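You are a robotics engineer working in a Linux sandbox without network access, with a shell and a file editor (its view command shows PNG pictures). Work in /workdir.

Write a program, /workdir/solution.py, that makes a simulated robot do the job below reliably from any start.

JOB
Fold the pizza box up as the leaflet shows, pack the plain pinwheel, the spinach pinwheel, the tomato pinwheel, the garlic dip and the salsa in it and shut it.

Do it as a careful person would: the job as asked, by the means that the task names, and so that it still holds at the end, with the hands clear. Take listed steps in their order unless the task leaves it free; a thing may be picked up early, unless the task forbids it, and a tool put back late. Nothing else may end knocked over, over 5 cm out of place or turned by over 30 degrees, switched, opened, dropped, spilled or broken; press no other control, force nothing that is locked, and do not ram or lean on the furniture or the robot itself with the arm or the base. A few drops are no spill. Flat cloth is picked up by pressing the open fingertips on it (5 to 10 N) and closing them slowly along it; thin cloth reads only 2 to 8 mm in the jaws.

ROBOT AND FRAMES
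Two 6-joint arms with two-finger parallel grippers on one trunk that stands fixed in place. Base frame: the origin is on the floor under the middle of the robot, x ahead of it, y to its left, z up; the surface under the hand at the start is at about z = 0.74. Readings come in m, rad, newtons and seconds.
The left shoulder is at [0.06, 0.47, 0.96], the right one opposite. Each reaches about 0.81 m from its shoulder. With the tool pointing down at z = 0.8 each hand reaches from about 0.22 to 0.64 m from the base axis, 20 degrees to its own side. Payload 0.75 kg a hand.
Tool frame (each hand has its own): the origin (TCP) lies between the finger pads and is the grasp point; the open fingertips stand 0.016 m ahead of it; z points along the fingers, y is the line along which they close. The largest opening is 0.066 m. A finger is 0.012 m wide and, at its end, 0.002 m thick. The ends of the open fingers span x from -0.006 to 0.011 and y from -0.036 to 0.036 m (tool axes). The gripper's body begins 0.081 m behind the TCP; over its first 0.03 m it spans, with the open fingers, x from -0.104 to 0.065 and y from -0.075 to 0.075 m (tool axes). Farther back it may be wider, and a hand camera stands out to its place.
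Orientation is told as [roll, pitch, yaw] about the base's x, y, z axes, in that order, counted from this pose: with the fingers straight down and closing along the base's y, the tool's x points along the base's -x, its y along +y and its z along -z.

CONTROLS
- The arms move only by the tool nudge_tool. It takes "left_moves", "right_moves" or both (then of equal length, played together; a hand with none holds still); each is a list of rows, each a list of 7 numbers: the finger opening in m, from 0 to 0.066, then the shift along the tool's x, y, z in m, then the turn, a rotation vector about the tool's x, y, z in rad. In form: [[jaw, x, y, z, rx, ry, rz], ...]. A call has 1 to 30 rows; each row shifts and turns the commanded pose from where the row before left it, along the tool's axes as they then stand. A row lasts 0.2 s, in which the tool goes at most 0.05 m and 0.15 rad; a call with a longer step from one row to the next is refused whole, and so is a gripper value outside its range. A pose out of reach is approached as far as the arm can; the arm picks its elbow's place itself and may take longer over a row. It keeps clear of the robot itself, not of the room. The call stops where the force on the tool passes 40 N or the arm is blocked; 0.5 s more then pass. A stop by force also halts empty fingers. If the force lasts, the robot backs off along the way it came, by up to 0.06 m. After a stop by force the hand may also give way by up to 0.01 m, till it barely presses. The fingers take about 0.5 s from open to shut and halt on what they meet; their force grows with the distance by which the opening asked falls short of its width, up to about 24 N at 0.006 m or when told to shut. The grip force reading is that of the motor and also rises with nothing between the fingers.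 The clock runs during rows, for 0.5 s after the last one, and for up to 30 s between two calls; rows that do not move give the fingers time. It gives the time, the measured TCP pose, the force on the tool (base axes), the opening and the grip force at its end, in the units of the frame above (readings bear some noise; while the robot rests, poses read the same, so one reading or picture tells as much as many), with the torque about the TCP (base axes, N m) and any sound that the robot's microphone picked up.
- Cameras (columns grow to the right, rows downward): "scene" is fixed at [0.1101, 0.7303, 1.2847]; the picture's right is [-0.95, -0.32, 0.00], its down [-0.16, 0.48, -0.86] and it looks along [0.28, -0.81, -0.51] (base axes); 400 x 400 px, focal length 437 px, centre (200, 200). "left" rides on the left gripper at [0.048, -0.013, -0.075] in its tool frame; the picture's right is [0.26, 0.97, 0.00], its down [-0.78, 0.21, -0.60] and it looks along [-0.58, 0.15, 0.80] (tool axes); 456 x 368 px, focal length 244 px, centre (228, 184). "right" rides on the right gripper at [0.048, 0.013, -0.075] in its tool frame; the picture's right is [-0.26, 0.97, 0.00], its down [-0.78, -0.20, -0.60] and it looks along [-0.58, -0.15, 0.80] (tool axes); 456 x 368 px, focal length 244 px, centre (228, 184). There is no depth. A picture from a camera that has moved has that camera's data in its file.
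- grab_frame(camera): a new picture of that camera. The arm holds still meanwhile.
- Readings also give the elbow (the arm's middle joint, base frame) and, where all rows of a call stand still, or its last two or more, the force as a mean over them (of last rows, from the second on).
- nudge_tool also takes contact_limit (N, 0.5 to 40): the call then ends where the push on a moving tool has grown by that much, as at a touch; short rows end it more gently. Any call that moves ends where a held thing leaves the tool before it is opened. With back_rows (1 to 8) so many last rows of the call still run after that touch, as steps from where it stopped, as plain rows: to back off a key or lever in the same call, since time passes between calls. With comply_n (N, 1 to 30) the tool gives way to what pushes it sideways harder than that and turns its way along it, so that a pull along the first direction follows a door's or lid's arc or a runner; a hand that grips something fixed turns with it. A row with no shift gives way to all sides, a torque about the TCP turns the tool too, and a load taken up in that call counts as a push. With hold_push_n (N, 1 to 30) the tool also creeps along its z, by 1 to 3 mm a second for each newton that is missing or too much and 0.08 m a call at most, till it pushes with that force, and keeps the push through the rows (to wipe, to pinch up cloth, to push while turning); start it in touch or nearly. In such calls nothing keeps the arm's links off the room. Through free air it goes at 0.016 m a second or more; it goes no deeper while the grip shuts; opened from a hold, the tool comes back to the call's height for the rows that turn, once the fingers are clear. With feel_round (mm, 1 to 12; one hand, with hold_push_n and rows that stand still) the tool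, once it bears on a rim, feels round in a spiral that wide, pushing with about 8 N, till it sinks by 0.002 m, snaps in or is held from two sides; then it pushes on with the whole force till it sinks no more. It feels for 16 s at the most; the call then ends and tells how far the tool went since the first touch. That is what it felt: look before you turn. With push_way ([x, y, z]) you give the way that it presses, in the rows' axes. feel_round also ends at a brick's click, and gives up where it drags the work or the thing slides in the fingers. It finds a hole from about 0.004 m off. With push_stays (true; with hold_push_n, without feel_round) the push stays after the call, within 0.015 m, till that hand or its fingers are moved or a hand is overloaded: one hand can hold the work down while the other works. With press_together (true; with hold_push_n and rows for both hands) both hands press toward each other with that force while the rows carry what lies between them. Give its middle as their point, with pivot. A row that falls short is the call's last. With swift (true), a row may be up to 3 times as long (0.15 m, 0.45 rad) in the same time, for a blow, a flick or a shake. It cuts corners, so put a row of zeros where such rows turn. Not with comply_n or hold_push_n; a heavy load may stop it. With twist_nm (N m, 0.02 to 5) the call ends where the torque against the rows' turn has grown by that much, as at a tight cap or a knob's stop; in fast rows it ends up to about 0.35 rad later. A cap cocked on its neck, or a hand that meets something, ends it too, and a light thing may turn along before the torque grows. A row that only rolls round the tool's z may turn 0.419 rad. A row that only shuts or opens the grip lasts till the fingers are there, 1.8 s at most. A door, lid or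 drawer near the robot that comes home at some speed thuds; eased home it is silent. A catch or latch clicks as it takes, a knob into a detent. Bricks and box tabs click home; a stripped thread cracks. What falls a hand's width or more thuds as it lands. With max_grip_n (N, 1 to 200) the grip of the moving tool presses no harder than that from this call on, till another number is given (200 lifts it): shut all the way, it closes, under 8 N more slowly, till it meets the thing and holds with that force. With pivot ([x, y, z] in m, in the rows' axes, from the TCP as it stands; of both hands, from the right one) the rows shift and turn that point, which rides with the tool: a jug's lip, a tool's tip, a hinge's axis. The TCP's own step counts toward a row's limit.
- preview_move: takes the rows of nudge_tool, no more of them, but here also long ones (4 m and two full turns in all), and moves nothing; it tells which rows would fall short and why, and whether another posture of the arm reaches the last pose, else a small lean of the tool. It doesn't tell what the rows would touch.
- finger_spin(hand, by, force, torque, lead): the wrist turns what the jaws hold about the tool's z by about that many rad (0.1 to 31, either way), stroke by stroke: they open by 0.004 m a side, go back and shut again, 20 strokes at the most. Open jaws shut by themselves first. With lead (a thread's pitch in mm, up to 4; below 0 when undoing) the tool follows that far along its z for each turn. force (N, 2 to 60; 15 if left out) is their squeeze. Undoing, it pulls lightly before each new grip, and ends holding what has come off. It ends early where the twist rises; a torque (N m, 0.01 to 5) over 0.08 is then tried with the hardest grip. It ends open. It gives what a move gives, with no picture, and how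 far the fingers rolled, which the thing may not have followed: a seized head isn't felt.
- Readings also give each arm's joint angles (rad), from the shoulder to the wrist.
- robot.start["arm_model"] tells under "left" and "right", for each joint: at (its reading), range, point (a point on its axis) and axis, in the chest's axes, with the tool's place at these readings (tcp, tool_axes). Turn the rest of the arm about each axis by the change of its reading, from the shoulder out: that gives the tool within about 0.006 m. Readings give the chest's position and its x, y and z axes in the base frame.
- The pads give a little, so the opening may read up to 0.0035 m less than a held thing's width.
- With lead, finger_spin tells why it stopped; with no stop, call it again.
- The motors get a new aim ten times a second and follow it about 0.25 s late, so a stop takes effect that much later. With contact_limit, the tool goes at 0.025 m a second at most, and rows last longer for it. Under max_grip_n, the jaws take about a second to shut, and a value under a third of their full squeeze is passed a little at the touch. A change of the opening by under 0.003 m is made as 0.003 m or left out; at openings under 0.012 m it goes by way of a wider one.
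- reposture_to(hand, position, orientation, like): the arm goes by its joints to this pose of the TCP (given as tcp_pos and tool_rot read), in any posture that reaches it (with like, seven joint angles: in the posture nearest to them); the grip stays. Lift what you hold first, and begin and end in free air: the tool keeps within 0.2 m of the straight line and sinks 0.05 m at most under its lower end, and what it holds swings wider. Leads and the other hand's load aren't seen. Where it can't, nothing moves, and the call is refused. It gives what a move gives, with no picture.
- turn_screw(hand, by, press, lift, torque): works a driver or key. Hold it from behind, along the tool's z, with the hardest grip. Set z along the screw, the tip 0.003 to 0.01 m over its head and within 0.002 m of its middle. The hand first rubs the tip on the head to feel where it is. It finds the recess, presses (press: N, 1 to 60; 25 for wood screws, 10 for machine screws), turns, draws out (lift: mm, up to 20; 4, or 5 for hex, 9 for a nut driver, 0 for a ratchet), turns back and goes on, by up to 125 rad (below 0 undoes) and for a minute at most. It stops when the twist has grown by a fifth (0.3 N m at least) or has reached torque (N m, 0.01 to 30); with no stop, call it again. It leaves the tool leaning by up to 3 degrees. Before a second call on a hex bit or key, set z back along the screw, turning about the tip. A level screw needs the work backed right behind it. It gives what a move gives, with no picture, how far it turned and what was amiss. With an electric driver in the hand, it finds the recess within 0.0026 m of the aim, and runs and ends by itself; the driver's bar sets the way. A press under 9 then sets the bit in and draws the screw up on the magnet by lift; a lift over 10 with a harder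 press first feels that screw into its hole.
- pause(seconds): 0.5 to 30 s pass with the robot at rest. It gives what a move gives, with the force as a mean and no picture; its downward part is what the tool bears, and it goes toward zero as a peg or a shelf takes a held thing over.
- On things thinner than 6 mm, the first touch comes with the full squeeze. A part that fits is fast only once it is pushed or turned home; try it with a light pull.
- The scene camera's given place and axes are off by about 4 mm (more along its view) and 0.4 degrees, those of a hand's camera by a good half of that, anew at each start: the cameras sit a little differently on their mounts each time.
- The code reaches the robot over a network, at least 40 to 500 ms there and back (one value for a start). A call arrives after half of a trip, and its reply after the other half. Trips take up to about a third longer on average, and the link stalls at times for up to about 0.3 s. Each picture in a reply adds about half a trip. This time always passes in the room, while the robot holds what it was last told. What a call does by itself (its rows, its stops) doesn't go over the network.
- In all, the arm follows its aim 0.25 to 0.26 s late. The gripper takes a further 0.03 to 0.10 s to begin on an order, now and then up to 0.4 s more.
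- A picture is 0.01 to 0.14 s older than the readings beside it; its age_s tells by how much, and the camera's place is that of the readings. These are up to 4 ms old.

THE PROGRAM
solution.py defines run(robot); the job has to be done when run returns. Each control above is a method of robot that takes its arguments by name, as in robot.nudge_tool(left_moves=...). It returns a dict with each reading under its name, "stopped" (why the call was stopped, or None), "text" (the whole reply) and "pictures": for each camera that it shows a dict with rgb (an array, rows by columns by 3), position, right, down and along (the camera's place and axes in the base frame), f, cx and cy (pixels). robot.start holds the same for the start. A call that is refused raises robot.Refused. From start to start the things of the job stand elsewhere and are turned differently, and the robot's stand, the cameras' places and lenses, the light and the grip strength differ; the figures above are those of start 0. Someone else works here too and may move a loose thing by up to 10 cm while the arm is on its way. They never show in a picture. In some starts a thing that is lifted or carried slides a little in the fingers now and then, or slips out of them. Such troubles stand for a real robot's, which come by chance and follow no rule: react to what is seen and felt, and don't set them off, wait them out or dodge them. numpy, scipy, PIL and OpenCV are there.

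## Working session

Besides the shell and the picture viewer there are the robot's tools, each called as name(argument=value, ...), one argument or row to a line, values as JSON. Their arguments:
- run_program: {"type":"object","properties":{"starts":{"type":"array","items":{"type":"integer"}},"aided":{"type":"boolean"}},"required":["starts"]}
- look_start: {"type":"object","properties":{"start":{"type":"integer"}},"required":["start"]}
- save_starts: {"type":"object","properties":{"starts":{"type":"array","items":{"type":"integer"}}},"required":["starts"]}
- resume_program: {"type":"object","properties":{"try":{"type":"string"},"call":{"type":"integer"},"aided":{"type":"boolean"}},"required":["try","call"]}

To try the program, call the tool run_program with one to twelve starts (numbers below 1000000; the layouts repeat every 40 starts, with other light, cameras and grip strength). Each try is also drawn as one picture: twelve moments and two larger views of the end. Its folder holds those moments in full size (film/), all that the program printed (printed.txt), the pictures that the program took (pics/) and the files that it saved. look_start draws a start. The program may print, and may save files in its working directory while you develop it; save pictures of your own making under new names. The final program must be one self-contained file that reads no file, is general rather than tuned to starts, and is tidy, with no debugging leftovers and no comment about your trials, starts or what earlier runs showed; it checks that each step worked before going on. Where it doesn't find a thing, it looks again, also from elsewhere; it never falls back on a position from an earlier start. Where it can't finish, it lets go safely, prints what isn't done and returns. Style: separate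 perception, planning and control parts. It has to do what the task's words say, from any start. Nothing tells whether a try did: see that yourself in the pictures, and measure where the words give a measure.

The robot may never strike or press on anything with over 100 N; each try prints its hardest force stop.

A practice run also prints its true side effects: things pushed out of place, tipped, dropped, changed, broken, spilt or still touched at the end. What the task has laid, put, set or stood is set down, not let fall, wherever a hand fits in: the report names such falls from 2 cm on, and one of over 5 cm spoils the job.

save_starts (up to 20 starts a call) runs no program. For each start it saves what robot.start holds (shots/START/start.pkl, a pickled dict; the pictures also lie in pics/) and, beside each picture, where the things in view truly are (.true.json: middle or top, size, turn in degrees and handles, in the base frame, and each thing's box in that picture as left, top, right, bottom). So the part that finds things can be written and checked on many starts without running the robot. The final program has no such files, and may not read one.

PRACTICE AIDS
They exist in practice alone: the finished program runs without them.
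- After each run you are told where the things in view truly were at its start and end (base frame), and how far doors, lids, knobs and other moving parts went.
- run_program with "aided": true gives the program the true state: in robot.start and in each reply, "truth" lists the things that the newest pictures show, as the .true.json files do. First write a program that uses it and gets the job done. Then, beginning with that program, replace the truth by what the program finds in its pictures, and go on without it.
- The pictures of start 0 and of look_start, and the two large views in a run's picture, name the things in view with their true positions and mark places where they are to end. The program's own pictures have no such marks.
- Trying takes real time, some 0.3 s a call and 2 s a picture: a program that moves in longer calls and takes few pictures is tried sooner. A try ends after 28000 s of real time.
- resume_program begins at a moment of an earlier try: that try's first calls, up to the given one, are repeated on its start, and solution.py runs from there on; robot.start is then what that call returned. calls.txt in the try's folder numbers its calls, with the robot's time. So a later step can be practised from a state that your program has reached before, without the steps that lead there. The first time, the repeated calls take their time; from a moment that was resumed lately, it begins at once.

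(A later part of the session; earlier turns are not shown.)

run_program(
  starts=[17,57,80,81,82,85,87,95,96,89,93,98],
  aided=true,
)

```text
start 17: the program ran to its end; ended at 1788 s after 647 calls; force stops 2, the hardest at 40 N; side effects: pizza box lid is still touched; picture: runs/069_start17/film.png
truly, at the start (base frame, m): pizza box middle [0.364, -0.06, 0.741], turned 157.0 degrees; plain pinwheel middle [0.493, 0.354, 0.754], turned -87.0 degrees; pizza box inside top [0.364, -0.062, 0.743], turned 157.0 degrees; spinach pinwheel middle [0.408, 0.349, 0.754], turned -17.0 degrees; tomato pinwheel middle [0.324, 0.345, 0.754], turned 53.0 degrees; garlic dip middle [0.458, 0.27, 0.754], turned 93.0 degrees; salsa middle [0.368, 0.265, 0.754], turned 93.0 degrees; pizza box right side middle [0.253, -0.012, 0.741], turned to 0.0 degrees (shut 90.0, open 0.0); pizza box right front ear middle [0.304, 0.105, 0.741], turned to -0.0 degrees (shut 90.0, open 0.0); pizza box front wall middle [0.414, 0.056, 0.741], turned to -0.0 degrees (shut 90.0, open 0.0); pizza box right back ear middle [0.203, -0.128, 0.741], turned to 0.0 degrees (shut 90.0, open 0.0); pizza box wall top middle [0.425, 0.082, 0.741], turned to -0.0 degrees (shut 90.0, open 0.0); pizza box inner wall middle [0.436, 0.107, 0.741], turned to 0.0 degrees (shut 90.0, open 0.0); pizza box back wall middle [0.314, -0.176, 0.741], turned to -0.0 degrees (shut 90.0, open 0.0); small orange t-shirt middle [0.372, 0.518, 0.772], its own corners (two of the hem, then the upper outer ends) [[0.451, 0.523, 0.741], [0.379, 0.515, 0.741], [0.322, 0.617, 0.741], [0.427, 0.441, 0.741]], the middle of its top edge [0.288, 0.541, 0.745], 20% lying open; pizza box left side middle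 [0.476, -0.108, 0.741], turned to 0.0 degrees (shut 90.0, open 0.0)
truly, at the end (base frame, m): pizza box middle [0.382, -0.074, 0.741], turned 173.0 degrees; plain pinwheel middle [0.414, -0.11, 0.753], turned 147.0 degrees; spinach pinwheel middle [0.337, -0.109, 0.753], turned -171.0 degrees; tomato pinwheel middle [0.377, -0.072, 0.753], turned -89.0 degrees; garlic dip middle [0.421, -0.036, 0.753], turned 81.0 degrees; salsa middle [0.346, -0.023, 0.753], turned 80.0 degrees; pizza box right lid wing middle [0.28, -0.115, 0.876], turned to 78.7 degrees (shut 90.0, open 0.0); pizza box wall top middle [0.395, 0.024, 0.79], turned to 91.3 degrees (shut 90.0, open 0.0); pizza box lid middle [0.373, -0.146, 0.88], turned to 29.8 degrees (shut 90.0, open 0.0); pizza box front wall middle [0.396, 0.027, 0.766], turned to 89.4 degrees (shut 90.0, open 0.0); pizza box inner wall middle [0.395, 0.02, 0.766], turned to 87.9 degrees (shut 90.0, open 0.0); pizza box right back ear middle [0.301, -0.163, 0.766], turned to 89.0 degrees (shut 90.0, open 0.0); pizza box back wall middle [0.369, -0.178, 0.766], turned to 82.0 degrees (shut 90.0, open 0.0); pizza box lid flap middle [0.38, -0.091, 0.964], turned to 82.9 degrees (shut 90.0, open 0.0); pizza box right side middle [0.286, -0.061, 0.766], turned to 89.3 degrees (shut 90.0, open 0.0); pizza box left lid wing middle [0.469, -0.139, 0.876], turned to 83.8 degrees (shut 90.0, open 0.0)
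truly, parts that move: pizza box right side turns from 90 (shut) to 0 (open) degrees: 0 at the start, -0.1 to 142.7 on the way, 89.3 at the end; pizza box right front ear turns from 90 (shut) to 0 (open) degrees: -0 at the start, -14 to 147 on the way, 89.6 at the end; pizza box front wall turns from 90 (shut) to 0 (open) degrees: -0 at the start, -0 to 92.8 on the way, 89.4 at the end; pizza box right back ear turns from 90 (shut) to 0 (open) degrees: 0 at the start, -17.1 to 144.3 on the way, 89 at the end; pizza box wall top turns from 90 (shut) to 0 (open) degrees: -0 at the start, -0 to 96.4 on the way, 91.3 at the end; pizza box inner wall turns from 90 (shut) to 0 (open) degrees: 0 at the start, 0 to 102.8 on the way, 87.9 at the end; pizza box back wall turns from 90 (shut) to 0 (open) degrees: -0 at the start, -9.3 to 90.9 on the way, 82 at the end; pizza box left side turns from 90 (shut) to 0 (open) degrees: 0 at the start, -0.1 to 142.1 on the way, 89.3 at the end

start 57: the program ran to its end; ended at 1678 s after 615 calls; force stops 3, the hardest at 44 N; side effects: none; picture: runs/069_start57/film.png
truly, at the start (base frame, m): pizza box middle [0.364, -0.06, 0.741], turned 157.0 degrees; plain pinwheel middle [0.493, 0.353, 0.754], turned -87.0 degrees; pizza box inside top [0.364, -0.062, 0.743], turned 157.0 degrees; spinach pinwheel middle [0.409, 0.349, 0.754], turned -17.0 degrees; tomato pinwheel middle [0.324, 0.344, 0.754], turned 53.0 degrees; garlic dip middle [0.458, 0.269, 0.754], turned 93.0 degrees; salsa middle [0.368, 0.265, 0.754], turned 93.0 degrees; pizza box right side middle [0.253, -0.012, 0.741], turned to 0.0 degrees (shut 90.0, open 0.0); pizza box right front ear middle [0.304, 0.105, 0.741], turned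 to -0.0 degrees (shut 90.0, open 0.0); pizza box front wall middle [0.414, 0.056, 0.741], turned to -0.0 degrees (shut 90.0, open 0.0); small orange t-shirt middle [0.372, 0.518, 0.772], its own corners (two of the hem, then the upper outer ends) [[0.451, 0.523, 0.741], [0.379, 0.515, 0.741], [0.323, 0.617, 0.741], [0.427, 0.441, 0.741]], the middle of its top edge [0.288, 0.541, 0.745], 20% lying open; pizza box right back ear middle [0.203, -0.128, 0.741], turned to 0.0 degrees (shut 90.0, open 0.0); pizza box wall top middle [0.425, 0.081, 0.741], turned to -0.0 degrees (shut 90.0, open 0.0); pizza box back wall middle [0.314, -0.176, 0.741], turned to -0.0 degrees (shut 90.0, open 0.0); pizza box inner wall middle [0.436, 0.107, 0.741], turned to 0.0 degrees (shut 90.0, open 0.0); pizza box left side middle [0.476, -0.108, 0.741], turned to 0.0 degrees (shut 90.0, open 0.0)
truly, at the end (base frame, m): pizza box middle [0.381, -0.133, 0.741], turned -179.0 degrees; plain pinwheel middle [0.493, 0.353, 0.754], turned -87.0 degrees; pizza box inside top [0.381, -0.135, 0.743], turned -179.0 degrees; spinach pinwheel middle [0.409, 0.349, 0.754], turned -17.0 degrees; tomato pinwheel middle [0.324, 0.344, 0.754], turned 53.0 degrees; garlic dip middle [0.458, 0.269, 0.754], turned 93.0 degrees; salsa middle [0.368, 0.265, 0.754], turned 93.0 degrees; pizza box inner wall middle [0.378, 0.012, 0.783], turned to 47.7 degrees (shut 90.0, open 0.0); pizza box wall top middle [0.378, 0.018, 0.758], turned to 43.9 degrees (shut 90.0, open 0.0); pizza box right front ear middle [0.309, -0.031, 0.768], turned to 80.2 degrees (shut 90.0, open 0.0); pizza box front wall middle [0.378, -0.008, 0.748], turned to 15.4 degrees (shut 90.0, open 0.0); pizza box left front ear middle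 [0.448, -0.032, 0.768], turned to 87.1 degrees (shut 90.0, open 0.0); pizza box right side middle [0.282, -0.135, 0.766], turned to 85.0 degrees (shut 90.0, open 0.0); pizza box left side middle [0.479, -0.131, 0.766], turned to 85.3 degrees (shut 90.0, open 0.0); pizza box left back ear middle [0.454, -0.232, 0.768], turned to 85.4 degrees (shut 90.0, open 0.0); pizza box right back ear middle [0.311, -0.239, 0.768], turned to 76.6 degrees (shut 90.0, open 0.0)
truly, parts that move: pizza box right side turns from 90 (shut) to 0 (open) degrees: 0 at the start, -0.1 to 142.5 on the way, 85 at the end; pizza box right front ear turns from 90 (shut) to 0 (open) degrees: -0 at the start, -13.6 to 144.5 on the way, 80.2 at the end; pizza box front wall turns from 90 (shut) to 0 (open) degrees: -0 at the start, -0.1 to 92.5 on the way, 15.4 at the end; pizza box right back ear turns from 90 (shut) to 0 (open) degrees: 0 at the start, -16.2 to 133 on the way, 76.6 at the end; pizza box wall top turns from 90 (shut) to 0 (open) degrees: -0 at the start, -0 to 96.4 on the way, 43.9 at the end; pizza box back wall turns from 90 (shut) to 0 (open) degrees: -0 at the start, -3 to 44.3 on the way, 11.4 at the end; pizza box inner wall turns from 90 (shut) to 0 (open) degrees: 0 at the start, 0 to 110.7 on the way, 47.7 at the end; pizza box left side turns from 90 (shut) to 0 (open) degrees: 0 at the start, -0.1 to 143.1 on the way, 85.3 at the end

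start 80: the program ran to its end; ended at 1604 s after 663 calls; force stops 0; side effects: none; picture: runs/069_start80/film.png
truly, at the start (base frame, m): pizza box middle [0.331, -0.102, 0.741], turned -175.0 degrees; plain pinwheel middle [0.568, 0.243, 0.754], turned -93.0 degrees; pizza box inside top [0.331, -0.103, 0.743], turned -175.0 degrees; spinach pinwheel middle [0.483, 0.247, 0.754], turned -23.0 degrees; tomato pinwheel middle [0.399, 0.252, 0.754], turned 47.0 degrees; garlic dip middle [0.524, 0.163, 0.754], turned 87.0 degrees; salsa middle [0.434, 0.168, 0.754], turned 87.0 degrees; pizza box front wall middle [0.321, 0.024, 0.741], turned to -0.0 degrees (shut 90.0, open 0.0); pizza box right side middle [0.211, -0.111, 0.741], turned to 0.0 degrees (shut 90.0, open 0.0); pizza box right front ear middle [0.2, 0.016, 0.741], turned to -0.0 degrees (shut 90.0, open 0.0); pizza box wall top middle [0.319, 0.052, 0.741], turned to -0.0 degrees (shut 90.0, open 0.0); pizza box inner wall middle [0.317, 0.079, 0.741], turned to 0.0 degrees (shut 90.0, open 0.0); pizza box left side middle [0.452, -0.092, 0.741], turned to 0.0 degrees (shut 90.0, open 0.0); pizza box left front ear middle [0.442, 0.035, 0.741], turned to -0.0 degrees (shut 90.0, open 0.0); small orange t-shirt middle [0.422, 0.468, 0.772], its own corners (two of the hem, then the upper outer ends) [[0.501, 0.473, 0.741], [0.429, 0.465, 0.741], [0.373, 0.567, 0.741], [0.477, 0.391, 0.741]], the middle of its top edge [0.338, 0.491, 0.745], 20% lying open; pizza box back wall middle [0.341, -0.228, 0.741], turned to -0.0 degrees (shut 90.0, open 0.0)
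truly, at the end (base frame, m): pizza box middle [0.382, -0.103, 0.741], turned -175.0 degrees; plain pinwheel middle [0.421, -0.133, 0.753], turned 154.0 degrees; pizza box inside top [0.382, -0.105, 0.743], turned -175.0 degrees; spinach pinwheel middle [0.343, -0.145, 0.753], turned -163.0 degrees; tomato pinwheel middle [0.376, -0.099, 0.753], turned -83.0 degrees; garlic dip middle [0.412, -0.053, 0.753], turned 62.0 degrees; salsa middle [0.333, -0.061, 0.753], turned 85.0 degrees; small orange t-shirt middle [0.422, 0.468, 0.772], its own corners (two of the hem, then the upper outer ends) [[0.501, 0.473, 0.741], [0.429, 0.465, 0.741], [0.373, 0.567, 0.741], [0.477, 0.391, 0.741]], the middle of its top edge [0.338, 0.491, 0.745], 20% lying open; pizza box right back ear middle [0.322, -0.208, 0.766], turned to 89.5 degrees (shut 90.0, open 0.0)
truly, parts that move: pizza box front wall turns from 90 (shut) to 0 (open) degrees: -0 at the start, -0 to 93.1 on the way, 89.4 at the end; pizza box right side turns from 90 (shut) to 0 (open) degrees: 0 at the start, -0.1 to 142.8 on the way, 89.6 at the end; pizza box right front ear turns from 90 (shut) to 0 (open) degrees: -0 at the start, -14.3 to 143.1 on the way, 89.6 at the end; pizza box wall top turns from 90 (shut) to 0 (open) degrees: -0 at the start, -0 to 97.6 on the way, 91.1 at the end; pizza box inner wall turns from 90 (shut) to 0 (open) degrees: 0 at the start, 0 to 107.7 on the way, 88.1 at the end; pizza box left side turns from 90 (shut) to 0 (open) degrees: 0 at the start, -0.3 to 144.2 on the way, 89.6 at the end; pizza box left front ear turns from 90 (shut) to 0 (open) degrees: -0 at the start, -18.2 to 141.3 on the way, 89.6 at the end; pizza box back wall turns from 90 (shut) to 0 (open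) degrees: -0 at the start, -5.9 to 90.5 on the way, 87.5 at the end

start 81: the program ran to its end; ended at 1604 s after 642 calls; force stops 1, the hardest at 40 N; side effects: pizza box lid is still touched; picture: runs/069_start81/film.png
truly, at the start (base frame, m): pizza box middle [0.378, -0.132, 0.741], turned 179.0 degrees; plain pinwheel middle [0.498, 0.265, 0.754], turned -84.0 degrees; pizza box inside top [0.378, -0.134, 0.743], turned 179.0 degrees; spinach pinwheel middle [0.413, 0.257, 0.754], turned -14.0 degrees; tomato pinwheel middle [0.328, 0.249, 0.754], turned 56.0 degrees; garlic dip middle [0.466, 0.18, 0.754], turned 96.0 degrees; salsa middle [0.376, 0.171, 0.754], turned 96.0 degrees; pizza box front wall middle [0.381, -0.006, 0.741], turned to -0.0 degrees (shut 90.0, open 0.0); pizza box wall top middle [0.381, 0.022, 0.741], turned to -0.0 degrees (shut 90.0, open 0.0); pizza box right front ear middle [0.26, -0.002, 0.741], turned to -0.0 degrees (shut 90.0, open 0.0); pizza box inner wall middle [0.382, 0.049, 0.741], turned to 0.0 degrees (shut 90.0, open 0.0); pizza box right side middle [0.257, -0.129, 0.741], turned to 0.0 degrees (shut 90.0, open 0.0); pizza box left front ear middle [0.502, -0.007, 0.741], turned to -0.0 degrees (shut 90.0, open 0.0); small orange t-shirt middle [0.422, 0.468, 0.772], its own corners (two of the hem, then the upper outer ends) [[0.501, 0.473, 0.741], [0.429, 0.465, 0.741], [0.373, 0.567, 0.741], [0.477, 0.391, 0.741]], the middle of its top edge [0.338, 0.491, 0.745], 20% lying open; pizza box left side middle [0.499, -0.135, 0.741], turned to 0.0 degrees (shut 90.0, open 0.0); black serving tray middle [0.417, 0.216, 0.746], turned 96.0 degrees
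truly, at the end (base frame, m): pizza box middle [0.384, -0.096, 0.741], turned 179.0 degrees; plain pinwheel middle [0.423, -0.128, 0.753], turned 165.0 degrees; spinach pinwheel middle [0.342, -0.131, 0.753], turned -150.0 degrees; tomato pinwheel middle [0.379, -0.091, 0.753], turned 80.0 degrees; garlic dip middle [0.42, -0.05, 0.753], turned -13.0 degrees; salsa middle [0.342, -0.048, 0.753], turned 75.0 degrees; pizza box lid middle [0.384, -0.138, 0.867], turned to 37.5 degrees (shut 90.0, open 0.0); pizza box right lid wing middle [0.289, -0.119, 0.858], turned to 82.2 degrees (shut 90.0, open 0.0); pizza box wall top middle [0.386, 0.002, 0.79], turned to 93.2 degrees (shut 90.0, open 0.0); pizza box back wall middle [0.382, -0.197, 0.766], turned to 90.5 degrees (shut 90.0, open 0.0); pizza box front wall middle [0.386, 0.006, 0.766], turned to 89.4 degrees (shut 90.0, open 0.0); pizza box right back ear middle [0.313, -0.193, 0.766], turned to 90.0 degrees (shut 90.0, open 0.0); pizza box left lid wing middle [0.479, -0.122, 0.858], turned to 81.7 degrees (shut 90.0, open 0.0); pizza box lid flap middle [0.385, -0.061, 0.932], turned to 82.4 degrees (shut 90.0, open 0.0); pizza box left back ear middle [0.452, -0.195, 0.766], turned to 90.0 degrees (shut 90.0, open 0.0); pizza box right side middle [0.288, -0.094, 0.766], turned to 89.6 degrees (shut 90.0, open 0.0)
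truly, parts that move: pizza box front wall turns from 90 (shut) to 0 (open) degrees: -0 at the start, -0 to 92.8 on the way, 89.4 at the end; pizza box wall top turns from 90 (shut) to 0 (open) degrees: -0 at the start, -0 to 93.8 on the way, 93.2 at the end; pizza box right front ear turns from 90 (shut) to 0 (open) degrees: -0 at the start, -10.8 to 146.8 on the way, 89.6 at the end; pizza box inner wall turns from 90 (shut) to 0 (open) degrees: 0 at the start, 0 to 109.6 on the way, 85.9 at the end; pizza box right side turns from 90 (shut) to 0 (open) degrees: 0 at the start, -0.1 to 141.2 on the way, 89.6 at the end; pizza box left front ear turns from 90 (shut) to 0 (open) degrees: -0 at the start, -16.4 to 143.9 on the way, 89.6 at the end; pizza box left side turns from 90 (shut) to 0 (open) degrees: 0 at the start, -0.1 to 143.5 on the way, 89.6 at the end; pizza box back wall turns from 90 (shut) to 0 (open) degrees: -0 at the start, -8.5 to 90.8 on the way, 90.5 at the end

start 82: the program ran to its end; ended at 1631 s after 651 calls; force stops 0; side effects: none; picture: runs/069_start82/film.png
truly, at the start (base frame, m): pizza box middle [0.357, -0.082, 0.741], turned -173.0 degrees; plain pinwheel middle [0.402, 0.22, 0.754], turned 67.0 degrees; pizza box inside top [0.358, -0.084, 0.743], turned -173.0 degrees; spinach pinwheel middle [0.48, 0.187, 0.754], turned 137.0 degrees; tomato pinwheel middle [0.559, 0.155, 0.754], turned -153.0 degrees; garlic dip middle [0.47, 0.28, 0.754], turned -113.0 degrees; salsa middle [0.553, 0.246, 0.754], turned -113.0 degrees; pizza box front wall middle [0.342, 0.043, 0.741], turned to -0.0 degrees (shut 90.0, open 0.0); pizza box wall top middle [0.339, 0.071, 0.741], turned to -0.0 degrees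 (shut 90.0, open 0.0); pizza box right side middle [0.237, -0.097, 0.741], turned to 0.0 degrees (shut 90.0, open 0.0); pizza box left side middle [0.478, -0.068, 0.741], turned to 0.0 degrees (shut 90.0, open 0.0); pizza box inner wall middle [0.336, 0.098, 0.741], turned to 0.0 degrees (shut 90.0, open 0.0); pizza box left front ear middle [0.462, 0.059, 0.741], turned to -0.0 degrees (shut 90.0, open 0.0); pizza box back wall middle [0.373, -0.208, 0.741], turned to -0.0 degrees (shut 90.0, open 0.0); pizza box right back ear middle [0.252, -0.221, 0.741], turned to 0.0 degrees (shut 90.0, open 0.0); pizza box left back ear middle [0.493, -0.193, 0.741], turned to 0.0 degrees (shut 90.0, open 0.0)
truly, at the end (base frame, m): pizza box middle [0.371, -0.1, 0.741], turned -178.0 degrees; plain pinwheel middle [0.408, -0.135, 0.753], turned -31.0 degrees; pizza box inside top [0.371, -0.102, 0.743], turned -178.0 degrees; spinach pinwheel middle [0.327, -0.141, 0.753], turned 129.0 degrees; tomato pinwheel middle [0.362, -0.097, 0.753], turned -159.0 degrees; garlic dip middle [0.406, -0.053, 0.753], turned 140.0 degrees; salsa middle [0.325, -0.053, 0.753], turned 132.0 degrees; small orange t-shirt middle [0.422, 0.468, 0.772], its own corners (two of the hem, then the upper outer ends) [[0.501, 0.473, 0.741], [0.429, 0.465, 0.741], [0.372, 0.567, 0.741], [0.477, 0.392, 0.741]], the middle of its top edge [0.338, 0.491, 0.745], 20% lying open; pizza box right back ear middle [0.304, -0.2, 0.766], turned to 89.5 degrees (shut 90.0, open 0.0)
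truly, parts that move: pizza box front wall turns from 90 (shut) to 0 (open) degrees: -0 at the start, -0 to 93 on the way, 89.4 at the end; pizza box wall top turns from 90 (shut) to 0 (open) degrees: -0 at the start, -0 to 97.8 on the way, 90.8 at the end; pizza box right side turns from 90 (shut) to 0 (open) degrees: 0 at the start, -0.1 to 143.4 on the way, 89.6 at the end; pizza box left side turns from 90 (shut) to 0 (open) degrees: 0 at the start, -0.4 to 144.5 on the way, 89.6 at the end; pizza box inner wall turns from 90 (shut) to 0 (open) degrees: 0 at the start, 0 to 109.6 on the way, 88.3 at the end; pizza box left front ear turns from 90 (shut) to 0 (open) degrees: -0 at the start, -18.9 to 142.6 on the way, 89.6 at the end; pizza box back wall turns from 90 (shut) to 0 (open) degrees: -0 at the start, -6.7 to 90.5 on the way, 87.6 at the end; pizza box right back ear turns from 90 (shut) to 0 (open) degrees: 0 at the start, -18.7 to 143 on the way, 89.5 at the end

start 85: the program ran to its end; ended at 1477 s after 623 calls; force stops 0; side effects: none; picture: runs/069_start85/film.png
truly, at the start (base frame, m): pizza box middle [0.441, -0.214, 0.741], turned -163.0 degrees; plain pinwheel middle [0.486, 0.132, 0.754], turned 80.0 degrees; pizza box inside top [0.442, -0.216, 0.743], turned -163.0 degrees; spinach pinwheel middle [0.57, 0.118, 0.754], turned 150.0 degrees; tomato pinwheel middle [0.654, 0.104, 0.754], turned -140.0 degrees; garlic dip middle [0.539, 0.207, 0.754], turned -100.0 degrees; salsa middle [0.628, 0.191, 0.754], turned -100.0 degrees; pizza box right front ear middle [0.288, -0.127, 0.741], turned to -0.0 degrees (shut 90.0, open 0.0); pizza box front wall middle [0.405, -0.093, 0.741], turned to -0.0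 degrees (shut 90.0, open 0.0); pizza box wall top middle [0.397, -0.067, 0.741], turned to -0.0 degrees (shut 90.0, open 0.0); pizza box inner wall middle [0.389, -0.04, 0.741], turned to 0.0 degrees (shut 90.0, open 0.0); pizza box right side middle [0.325, -0.249, 0.741], turned to 0.0 degrees (shut 90.0, open 0.0); pizza box left front ear middle [0.52, -0.057, 0.741], turned to -0.0 degrees (shut 90.0, open 0.0); pizza box left side middle [0.557, -0.179, 0.741], turned to 0.0 degrees (shut 90.0, open 0.0); pizza box right back ear middle [0.362, -0.369, 0.741], turned to 0.0 degrees (shut 90.0, open 0.0); pizza box back wall middle [0.478, -0.335, 0.741], turned to -0.0 degrees (shut 90.0, open 0.0)
truly, at the end (base frame, m): pizza box middle [0.372, -0.1, 0.741], turned -175.0 degrees; plain pinwheel middle [0.412, -0.13, 0.753], turned -16.0 degrees; pizza box inside top [0.372, -0.102, 0.743], turned -175.0 degrees; spinach pinwheel middle [0.333, -0.144, 0.753], turned 121.0 degrees; tomato pinwheel middle [0.367, -0.095, 0.753], turned -166.0 degrees; garlic dip middle [0.405, -0.055, 0.753], turned 155.0 degrees; salsa middle [0.325, -0.057, 0.753], turned -138.0 degrees
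truly, parts that move: pizza box right front ear turns from 90 (shut) to 0 (open) degrees: -0 at the start, -14.1 to 147.9 on the way, 89.6 at the end; pizza box front wall turns from 90 (shut) to 0 (open) degrees: -0 at the start, -0 to 92.1 on the way, 89.4 at the end; pizza box wall top turns from 90 (shut) to 0 (open) degrees: -0 at the start, -0 to 97.1 on the way, 91 at the end; pizza box inner wall turns from 90 (shut) to 0 (open) degrees: 0 at the start, 0 to 109.4 on the way, 88.2 at the end; pizza box right side turns from 90 (shut) to 0 (open) degrees: 0 at the start, -0.1 to 142.7 on the way, 89.5 at the end; pizza box left front ear turns from 90 (shut) to 0 (open) degrees: -0 at the start, -18.9 to 145.9 on the way, 89.6 at the end; pizza box left side turns from 90 (shut) to 0 (open) degrees: 0 at the start, 0 to 144.4 on the way, 89.5 at the end; pizza box right back ear turns from 90 (shut) to 0 (open) degrees: 0 at the start, -16.8 to 141.4 on the way, 89.5 at the end

start 87: the program ran to its end; ended at 2462 s after 882 calls; force stops 1, the hardest at 40 N; side effects: none; picture: runs/069_start87/film.png
truly, at the start (base frame, m): pizza box middle [0.391, -0.166, 0.741], turned -171.0 degrees; plain pinwheel middle [0.412, 0.098, 0.754], turned 103.0 degrees; pizza box inside top [0.392, -0.167, 0.743], turned -171.0 degrees; spinach pinwheel middle [0.494, 0.117, 0.754], turned 173.0 degrees; tomato pinwheel middle [0.577, 0.137, 0.754], turned -117.0 degrees; garlic dip middle [0.432, 0.187, 0.754], turned -77.0 degrees; salsa middle [0.519, 0.207, 0.754], turned -77.0 degrees; pizza box right front ear middle [0.253, -0.057, 0.741], turned to -0.0 degrees (shut 90.0, open 0.0); pizza box front wall middle [0.373, -0.041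, 0.741], turned to -0.0 degrees (shut 90.0, open 0.0); pizza box wall top middle [0.369, -0.013, 0.741], turned to -0.0 degrees (shut 90.0, open 0.0); pizza box right side middle [0.272, -0.184, 0.741], turned to 0.0 degrees (shut 90.0, open 0.0); pizza box inner wall middle [0.365, 0.014, 0.741], turned to 0.0 degrees (shut 90.0, open 0.0); black serving tray middle [0.485, 0.157, 0.746], turned -77.0 degrees; pizza box left front ear middle [0.492, -0.022, 0.741], turned to -0.0 degrees (shut 90.0, open 0.0); pizza box right back ear middle [0.29, -0.308, 0.741], turned to 0.0 degrees (shut 90.0, open 0.0); pizza box left side middle [0.511, -0.148, 0.741], turned to 0.0 degrees (shut 90.0, open 0.0)
truly, at the end (base frame, m): pizza box middle [0.427, 0.001, 0.741], turned -179.0 degrees; plain pinwheel middle [0.466, -0.039, 0.753], turned 165.0 degrees; pizza box inside top [0.427, 0.0, 0.743], turned -179.0 degrees; spinach pinwheel middle [0.385, -0.045, 0.753], turned 147.0 degrees; tomato pinwheel middle [0.418, -0.001, 0.753], turned -144.0 degrees; garlic dip middle [0.459, 0.044, 0.753], turned -109.0 degrees; salsa middle [0.378, 0.04, 0.753], turned -109.0 degrees; pizza box right lid wing middle [0.333, -0.217, 0.834], turned to 73.2 degrees (shut 90.0, open 0.0); pizza box lid flap middle [0.432, -0.29, 0.891], turned to 86.1 degrees (shut 90.0, open 0.0); pizza box right back ear middle [0.36, -0.1, 0.766], turned to 84.2 degrees (shut 90.0, open 0.0); pizza box lid middle [0.431, -0.224, 0.817], turned to 14.9 degrees (shut 90.0, open 0.0); pizza box right side middle [0.331, 0.0, 0.766], turned to 89.7 degrees (shut 90.0, open 0.0); pizza box back wall middle [0.429, -0.123, 0.751], turned to 21.4 degrees (shut 90.0, open 0.0); pizza box left lid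 wing middle [0.525, -0.214, 0.834], turned to 81.2 degrees (shut 90.0, open 0.0); small orange t-shirt middle [0.472, 0.418, 0.772], its own corners (two of the hem, then the upper outer ends) [[0.551, 0.423, 0.741], [0.479, 0.415, 0.741], [0.422, 0.517, 0.741], [0.527, 0.342, 0.741]], the middle of its top edge [0.388, 0.441, 0.745], 20% lying open; pizza box wall top middle [0.426, 0.1, 0.79], turned to 93.7 degrees (shut 90.0, open 0.0)
truly, parts that move: pizza box right front ear turns from 90 (shut) to 0 (open) degrees: -0 at the start, -17.6 to 145.1 on the way, 89.6 at the end; pizza box front wall turns from 90 (shut) to 0 (open) degrees: -0 at the start, -0 to 92.5 on the way, 89.4 at the end; pizza box wall top turns from 90 (shut) to 0 (open) degrees: -0 at the start, -0 to 97.6 on the way, 93.7 at the end; pizza box right side turns from 90 (shut) to 0 (open) degrees: 0 at the start, -0.1 to 143.9 on the way, 89.7 at the end; pizza box inner wall turns from 90 (shut) to 0 (open) degrees: 0 at the start, 0 to 107.2 on the way, 85.4 at the end; pizza box left front ear turns from 90 (shut) to 0 (open) degrees: -0 at the start, -19.2 to 147.4 on the way, 89.6 at the end; pizza box right back ear turns from 90 (shut) to 0 (open) degrees: 0 at the start, -19.4 to 144 on the way, 84.2 at the end; pizza box left side turns from 90 (shut) to 0 (open) degrees: 0 at the start, -0.1 to 144.5 on the way, 89.6 at the end

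start 95: the program ran to its end; ended at 1769 s after 740 calls; force stops 2, the hardest at 40 N; side effects: none; picture: runs/069_start95/film.png
truly, at the start (base frame, m): pizza box middle [0.397, -0.186, 0.741], turned -175.0 degrees; plain pinwheel middle [0.617, 0.234, 0.754], turned -77.0 degrees; pizza box inside top [0.397, -0.187, 0.743], turned -175.0 degrees; spinach pinwheel middle [0.534, 0.215, 0.754], turned -7.0 degrees; tomato pinwheel middle [0.451, 0.195, 0.754], turned 63.0 degrees; garlic dip middle [0.597, 0.145, 0.754], turned 103.0 degrees; salsa middle [0.509, 0.125, 0.754], turned 103.0 degrees; pizza box front wall middle [0.386, -0.06, 0.741], turned to -0.0 degrees (shut 90.0, open 0.0); pizza box right front ear middle [0.265, -0.069, 0.741], turned to -0.0 degrees (shut 90.0, open 0.0); pizza box wall top middle [0.384, -0.032, 0.741], turned to -0.0 degrees (shut 90.0, open 0.0); pizza box right side middle [0.276, -0.196, 0.741], turned to 0.0 degrees (shut 90.0, open 0.0); pizza box inner wall middle [0.381, -0.005, 0.741], turned to 0.0 degrees (shut 90.0, open 0.0); pizza box left front ear middle [0.506, -0.048, 0.741], turned to -0.0 degrees (shut 90.0, open 0.0); pizza box left side middle [0.517, -0.175, 0.741], turned to 0.0 degrees (shut 90.0, open 0.0); pizza box back wall middle [0.407, -0.311, 0.741], turned to -0.0 degrees (shut 90.0, open 0.0); pizza box right back ear middle [0.287, -0.321, 0.741], turned to 0.0 degrees (shut 90.0, open 0.0)
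truly, at the end (base frame, m): pizza box middle [0.382, -0.044, 0.741], turned 175.0 degrees; plain pinwheel middle [0.417, -0.08, 0.753], turned 159.0 degrees; spinach pinwheel middle [0.335, -0.082, 0.753], turned -49.0 degrees; tomato pinwheel middle [0.375, -0.04, 0.753], turned 55.0 degrees; garlic dip middle [0.42, -0.005, 0.753], turned 71.0 degrees; salsa middle [0.341, 0.004, 0.753], turned 79.0 degrees; pizza box lid flap middle [0.365, -0.258, 0.953], turned to 85.9 degrees (shut 90.0, open 0.0); small orange t-shirt middle [0.472, 0.418, 0.772], its own corners (two of the hem, then the upper outer ends) [[0.551, 0.423, 0.741], [0.479, 0.415, 0.741], [0.422, 0.517, 0.741], [0.527, 0.342, 0.741]], the middle of its top edge [0.388, 0.441, 0.745], 20% lying open; pizza box lid middle [0.367, -0.229, 0.857], turned to 22.7 degrees (shut 90.0, open 0.0); pizza box right lid wing middle [0.273, -0.207, 0.869], turned to 78.3 degrees (shut 90.0, open 0.0); pizza box left lid wing middle [0.462, -0.222, 0.869], turned to 83.6 degrees (shut 90.0, open 0.0)
truly, parts that move: pizza box front wall turns from 90 (shut) to 0 (open) degrees: -0 at the start, -0.1 to 92.6 on the way, 89.4 at the end; pizza box right front ear turns from 90 (shut) to 0 (open) degrees: -0 at the start, -17.1 to 144.5 on the way, 89.6 at the end; pizza box wall top turns from 90 (shut) to 0 (open) degrees: -0 at the start, -0 to 97.5 on the way, 90.4 at the end; pizza box right side turns from 90 (shut) to 0 (open) degrees: 0 at the start, -0.6 to 143.7 on the way, 89.2 at the end; pizza box inner wall turns from 90 (shut) to 0 (open) degrees: 0 at the start, 0 to 107.4 on the way, 88.8 at the end; pizza box left front ear turns from 90 (shut) to 0 (open) degrees: -0 at the start, -20.7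 to 147.1 on the way, 89.6 at the end; pizza box left side turns from 90 (shut) to 0 (open) degrees: 0 at the start, -0.1 to 145.1 on the way, 89.3 at the end; pizza box back wall turns from 90 (shut) to 0 (open) degrees: -0 at the start, -2.9 to 90.9 on the way, 39.6 at the end

start 96: the program ran to its end; ended at 1558 s after 618 calls; force stops 0; side effects: none; picture: runs/069_start96/film.png
truly, at the start (base frame, m): pizza box middle [0.351, -0.083, 0.741], turned -179.0 degrees; plain pinwheel middle [0.496, 0.286, 0.754], turned -86.0 degrees; pizza box inside top [0.352, -0.085, 0.743], turned -179.0 degrees; spinach pinwheel middle [0.411, 0.281, 0.754], turned -17.0 degrees; tomato pinwheel middle [0.327, 0.276, 0.754], turned 54.0 degrees; garlic dip middle [0.461, 0.202, 0.754], turned 94.0 degrees; salsa middle [0.372, 0.196, 0.754], turned 93.0 degrees; pizza box front wall middle [0.348, 0.043, 0.741], turned to -0.0 degrees (shut 90.0, open 0.0); pizza box wall top middle [0.348, 0.071, 0.741], turned to -0.0 degrees (shut 90.0, open 0.0); pizza box inner wall middle [0.347, 0.099, 0.741], turned to 0.0 degrees (shut 90.0, open 0.0); pizza box left front ear middle [0.469, 0.048, 0.741], turned to -0.0 degrees (shut 90.0, open 0.0); pizza box right front ear middle [0.227, 0.042, 0.741], turned to -0.0 degrees (shut 90.0, open 0.0); pizza box left side middle [0.473, -0.08, 0.741], turned to 0.0 degrees (shut 90.0, open 0.0); pizza box right side middle [0.23, -0.086, 0.741], turned to 0.0 degrees (shut 90.0, open 0.0); pizza box back wall middle [0.355, -0.209, 0.741], turned to -0.0 degrees (shut 90.0, open 0.0); black serving tray middle [0.414, 0.24, 0.746], turned 94.0 degrees
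truly, at the end (base frame, m): pizza box middle [0.374, -0.091, 0.741], turned -178.0 degrees; plain pinwheel middle [0.413, -0.122, 0.753], turned -47.0 degrees; pizza box inside top [0.374, -0.093, 0.743], turned -178.0 degrees; spinach pinwheel middle [0.333, -0.127, 0.753], turned -55.0 degrees; tomato pinwheel middle [0.372, -0.081, 0.753], turned -75.0 degrees; garlic dip middle [0.409, -0.04, 0.753], turned 52.0 degrees; salsa middle [0.331, -0.042, 0.753], turned 72.0 degrees; small orange t-shirt middle [0.372, 0.518, 0.772], its own corners (two of the hem, then the upper outer ends) [[0.451, 0.523, 0.741], [0.379, 0.515, 0.741], [0.323, 0.617, 0.741], [0.427, 0.441, 0.741]], the middle of its top edge [0.288, 0.541, 0.745], 20% lying open
truly, parts that move: pizza box front wall turns from 90 (shut) to 0 (open) degrees: -0 at the start, -0 to 92.6 on the way, 89.4 at the end; pizza box wall top turns from 90 (shut) to 0 (open) degrees: -0 at the start, -0 to 95.4 on the way, 92.6 at the end; pizza box inner wall turns from 90 (shut) to 0 (open) degrees: 0 at the start, 0 to 101 on the way, 86.5 at the end; pizza box left front ear turns from 90 (shut) to 0 (open) degrees: -0 at the start, -14.8 to 146.7 on the way, 89.9 at the end; pizza box right front ear turns from 90 (shut) to 0 (open) degrees: -0 at the start, -14.3 to 146.4 on the way, 89.6 at the end; pizza box left side turns from 90 (shut) to 0 (open) degrees: 0 at the start, -0.1 to 143 on the way, 89.6 at the end; pizza box right side turns from 90 (shut) to 0 (open) degrees: 0 at the start, -0.1 to 142.8 on the way, 89.6 at the end; pizza box back wall turns from 90 (shut) to 0 (open) degrees: -0 at the start, -9.3 to 90.5 on the way, 89.2 at the end

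start 89: the program ran to its end; ended at 1947 s after 755 calls; force stops 1, the hardest at 40 N; side effects: none; picture: runs/069_start89/film.png
truly, at the start (base frame, m): pizza box middle [0.393, -0.234, 0.741], turned 164.0 degrees; pizza box inside top [0.393, -0.235, 0.743], turned 164.0 degrees; spinach pinwheel middle [0.497, 0.165, 0.754], turned -15.0 degrees; tomato pinwheel middle [0.413, 0.157, 0.754], turned 55.0 degrees; garlic dip middle [0.549, 0.087, 0.754], turned 95.0 degrees; salsa middle [0.46, 0.079, 0.754], turned 95.0 degrees; pizza box right front ear middle [0.311, -0.079, 0.741], turned to -0.0 degrees (shut 90.0, open 0.0); pizza box front wall middle [0.427, -0.112, 0.741], turned to -0.0 degrees (shut 90.0, open 0.0); pizza box wall top middle [0.435, -0.085, 0.741], turned to -0.0 degrees (shut 90.0, open 0.0); pizza box inner wall middle [0.442, -0.059, 0.741], turned to 0.0 degrees (shut 90.0, open 0.0); pizza box right side middle [0.277, -0.201, 0.741], turned to 0.0 degrees (shut 90.0, open 0.0); pizza box left front ear middle [0.544, -0.143, 0.741], turned to -0.0 degrees (shut 90.0, open 0.0); pizza box left side middle [0.51, -0.266, 0.741], turned to 0.0 degrees (shut 90.0, open 0.0); pizza box right back ear middle [0.243, -0.323, 0.741], turned to 0.0 degrees (shut 90.0, open 0.0); black serving tray middle [0.501, 0.124, 0.746], turned 95.0 degrees; pizza box back wall middle [0.36, -0.355, 0.741], turned to -0.0 degrees (shut 90.0, open 0.0)
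truly, at the end (base frame, m): pizza box middle [0.374, -0.092, 0.741], turned -179.0 degrees; plain pinwheel middle [0.413, -0.123, 0.753], turned -40.0 degrees; pizza box inside top [0.374, -0.094, 0.743], turned -179.0 degrees; spinach pinwheel middle [0.332, -0.128, 0.753], turned -47.0 degrees; tomato pinwheel middle [0.371, -0.086, 0.753], turned 12.0 degrees; garlic dip middle [0.411, -0.045, 0.753], turned 76.0 degrees; salsa middle [0.33, -0.047, 0.753], turned 75.0 degrees; small orange t-shirt middle [0.472, 0.368, 0.772], its own corners (two of the hem, then the upper outer ends) [[0.551, 0.373, 0.741], [0.479, 0.365, 0.741], [0.423, 0.467, 0.741], [0.527, 0.291, 0.741]], the middle of its top edge [0.388, 0.391, 0.745], 20% lying open
truly, parts that move: pizza box right front ear turns from 90 (shut) to 0 (open) degrees: -0 at the start, -14.4 to 141.6 on the way, 89.6 at the end; pizza box front wall turns from 90 (shut) to 0 (open) degrees: -0 at the start, -0 to 92.6 on the way, 89.4 at the end; pizza box wall top turns from 90 (shut) to 0 (open) degrees: -0 at the start, -0 to 94.2 on the way, 90.9 at the end; pizza box inner wall turns from 90 (shut) to 0 (open) degrees: 0 at the start, 0 to 117.1 on the way, 88.3 at the end; pizza box right side turns from 90 (shut) to 0 (open) degrees: 0 at the start, -0.1 to 142.9 on the way, 89.6 at the end; pizza box left front ear turns from 90 (shut) to 0 (open) degrees: -0 at the start, -19.1 to 144.5 on the way, 89.6 at the end; pizza box left side turns from 90 (shut) to 0 (open) degrees: 0 at the start, -0.1 to 144.5 on the way, 89.6 at the end; pizza box right back ear turns from 90 (shut) to 0 (open) degrees: 0 at the start, -17.1 to 146.7 on the way, 89.6 at the end

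start 93: the program ran to its end; ended at 1745 s after 674 calls; force stops 0; side effects: none; picture: runs/069_start93/film.png
truly, at the start (base frame, m): pizza box middle [0.446, -0.238, 0.741], turned -150.0 degrees; plain pinwheel middle [0.308, 0.061, 0.754], turned 82.0 degrees; pizza box inside top [0.447, -0.24, 0.743], turned -150.0 degrees; spinach pinwheel middle [0.392, 0.049, 0.754], turned 152.0 degrees; tomato pinwheel middle [0.476, 0.037, 0.754], turned -138.0 degrees; garlic dip middle [0.359, 0.137, 0.754], turned -98.0 degrees; salsa middle [0.448, 0.124, 0.754], turned -98.0 degrees; pizza box right side middle [0.341, -0.298, 0.741], turned to 0.0 degrees (shut 90.0, open 0.0); pizza box front wall middle [0.384, -0.129, 0.741], turned to -0.0 degrees (shut 90.0, open 0.0); pizza box back wall middle [0.509, -0.348, 0.741], turned to -0.0 degrees (shut 90.0, open 0.0); pizza box right front ear middle [0.278, -0.188, 0.741], turned to -0.0 degrees (shut 90.0, open 0.0); pizza box wall top middle [0.37, -0.104, 0.741], turned to -0.0 degrees (shut 90.0, open 0.0); pizza box left side middle [0.551, -0.178, 0.741], turned to 0.0 degrees (shut 90.0, open 0.0); pizza box right back ear middle [0.404, -0.407, 0.741], turned to 0.0 degrees (shut 90.0, open 0.0); pizza box inner wall middle [0.356, -0.081, 0.741], turned to 0.0 degrees (shut 90.0, open 0.0); pizza box left front ear middle [0.488, -0.067, 0.741], turned to -0.0 degrees (shut 90.0, open 0.0)
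truly, at the end (base frame, m): pizza box middle [0.377, -0.118, 0.741], turned 180.0 degrees; plain pinwheel middle [0.415, -0.152, 0.753], turned 155.0 degrees; pizza box inside top [0.377, -0.12, 0.743], turned 180.0 degrees; spinach pinwheel middle [0.335, -0.159, 0.753], turned 136.0 degrees; tomato pinwheel middle [0.373, -0.116, 0.753], turned -155.0 degrees; garlic dip middle [0.415, -0.076, 0.753], turned -108.0 degrees; salsa middle [0.337, -0.073, 0.753], turned -85.0 degrees; small orange t-shirt middle [0.422, 0.368, 0.772], its own corners (two of the hem, then the upper outer ends) [[0.501, 0.373, 0.741], [0.429, 0.365, 0.741], [0.373, 0.467, 0.741], [0.477, 0.291, 0.741]], the middle of its top edge [0.338, 0.391, 0.745], 20% lying open; pizza box right back ear middle [0.307, -0.216, 0.766], turned to 89.7 degrees (shut 90.0, open 0.0); pizza box back wall middle [0.377, -0.22, 0.766], turned to 88.5 degrees (shut 90.0, open 0.0)
truly, parts that move: pizza box right side turns from 90 (shut) to 0 (open) degrees: 0 at the start, -0.1 to 140.7 on the way, 89.5 at the end; pizza box front wall turns from 90 (shut) to 0 (open) degrees: -0 at the start, -0 to 93.1 on the way, 89.4 at the end; pizza box back wall turns from 90 (shut) to 0 (open) degrees: -0 at the start, -7 to 90.5 on the way, 88.5 at the end; pizza box right front ear turns from 90 (shut) to 0 (open) degrees: -0 at the start, -9.8 to 142.5 on the way, 89.6 at the end; pizza box wall top turns from 90 (shut) to 0 (open) degrees: -0 at the start, -0.1 to 96.6 on the way, 90.8 at the end; pizza box left side turns from 90 (shut) to 0 (open) degrees: 0 at the start, 0 to 143.7 on the way, 89.5 at the end; pizza box right back ear turns from 90 (shut) to 0 (open) degrees: 0 at the start, -11.9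 to 137.8 on the way, 89.7 at the end; pizza box inner wall turns from 90 (shut) to 0 (open) degrees: 0 at the start, 0 to 109.3 on the way, 88.4 at the end

start 98: the program ran to its end; ended at 1665 s after 603 calls; force stops 0; side effects: none; picture: runs/069_start98/film.png
truly, at the start (base frame, m): pizza box middle [0.433, -0.258, 0.741], turned 179.0 degrees; plain pinwheel middle [0.314, 0.059, 0.754], turned 82.0 degrees; pizza box inside top [0.433, -0.259, 0.743], turned 179.0 degrees; spinach pinwheel middle [0.399, 0.048, 0.754], turned 152.0 degrees; tomato pinwheel middle [0.483, 0.037, 0.754], turned -138.0 degrees; garlic dip middle [0.365, 0.135, 0.754], turned -98.0 degrees; salsa middle [0.454, 0.123, 0.754], turned -98.0 degrees; black serving tray middle [0.404, 0.089, 0.746], turned -98.0 degrees; small orange t-shirt middle [0.422, 0.368, 0.772], its own corners (two of the hem, then the upper outer ends) [[0.501, 0.373, 0.741], [0.429, 0.365, 0.741], [0.373, 0.467, 0.741], [0.477, 0.291, 0.741]], the middle of its top edge [0.338, 0.391, 0.745], 20% lying open; pizza box inner wall middle [0.437, -0.076, 0.741], turned to 0.0 degrees (shut 90.0, open 0.0); pizza box right front ear middle [0.315, -0.128, 0.741], turned to -0.0 degrees (shut 90.0, open 0.0); pizza box wall top middle [0.436, -0.104, 0.741], turned to -0.0 degrees (shut 90.0, open 0.0); pizza box front wall middle [0.436, -0.131, 0.741], turned to -0.0 degrees (shut 90.0, open 0.0); pizza box right side middle [0.312, -0.255, 0.741], turned to 0.0 degrees (shut 90.0, open 0.0); pizza box left front ear middle [0.557, -0.133, 0.741], turned to -0.0 degrees (shut 90.0, open 0.0); pizza box right back ear middle [0.31, -0.381, 0.741], turned to 0.0 degrees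 (shut 90.0, open 0.0)
truly, at the end (base frame, m): pizza box middle [0.377, -0.12, 0.741], turned 180.0 degrees; plain pinwheel middle [0.414, -0.158, 0.753], turned 154.0 degrees; pizza box inside top [0.377, -0.121, 0.743], turned 180.0 degrees; spinach pinwheel middle [0.333, -0.16, 0.753], turned 136.0 degrees; tomato pinwheel middle [0.372, -0.113, 0.753], turned -155.0 degrees; garlic dip middle [0.414, -0.076, 0.753], turned -83.0 degrees; salsa middle [0.337, -0.071, 0.753], turned -122.0 degrees; small orange t-shirt middle [0.422, 0.368, 0.772], its own corners (two of the hem, then the upper outer ends) [[0.501, 0.373, 0.741], [0.429, 0.365, 0.741], [0.373, 0.467, 0.741], [0.477, 0.291, 0.741]], the middle of its top edge [0.338, 0.391, 0.745], 20% lying open; pizza box right back ear middle [0.308, -0.218, 0.766], turned to 89.6 degrees (shut 90.0, open 0.0); pizza box back wall middle [0.377, -0.222, 0.766], turned to 88.3 degrees (shut 90.0, open 0.0)
truly, parts that move: pizza box inner wall turns from 90 (shut) to 0 (open) degrees: 0 at the start, 0 to 110 on the way, 87.3 at the end; pizza box right front ear turns from 90 (shut) to 0 (open) degrees: -0 at the start, -15 to 144.8 on the way, 89.6 at the end; pizza box wall top turns from 90 (shut) to 0 (open) degrees: -0 at the start, -0 to 97.2 on the way, 91.9 at the end; pizza box front wall turns from 90 (shut) to 0 (open) degrees: -0 at the start, -0 to 92.2 on the way, 89.4 at the end; pizza box right side turns from 90 (shut) to 0 (open) degrees: 0 at the start, -0.1 to 143.2 on the way, 89.5 at the end; pizza box left front ear turns from 90 (shut) to 0 (open) degrees: -0 at the start, -21.9 to 142.4 on the way, 89.6 at the end; pizza box right back ear turns from 90 (shut) to 0 (open)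 degrees: 0 at the start, -17.8 to 140.6 on the way, 89.6 at the end; pizza box right lid wing turns from 90 (shut) to 0 (open) degrees: 0 at the start, 0 to 144.4 on the way, 87.9 at the end
```

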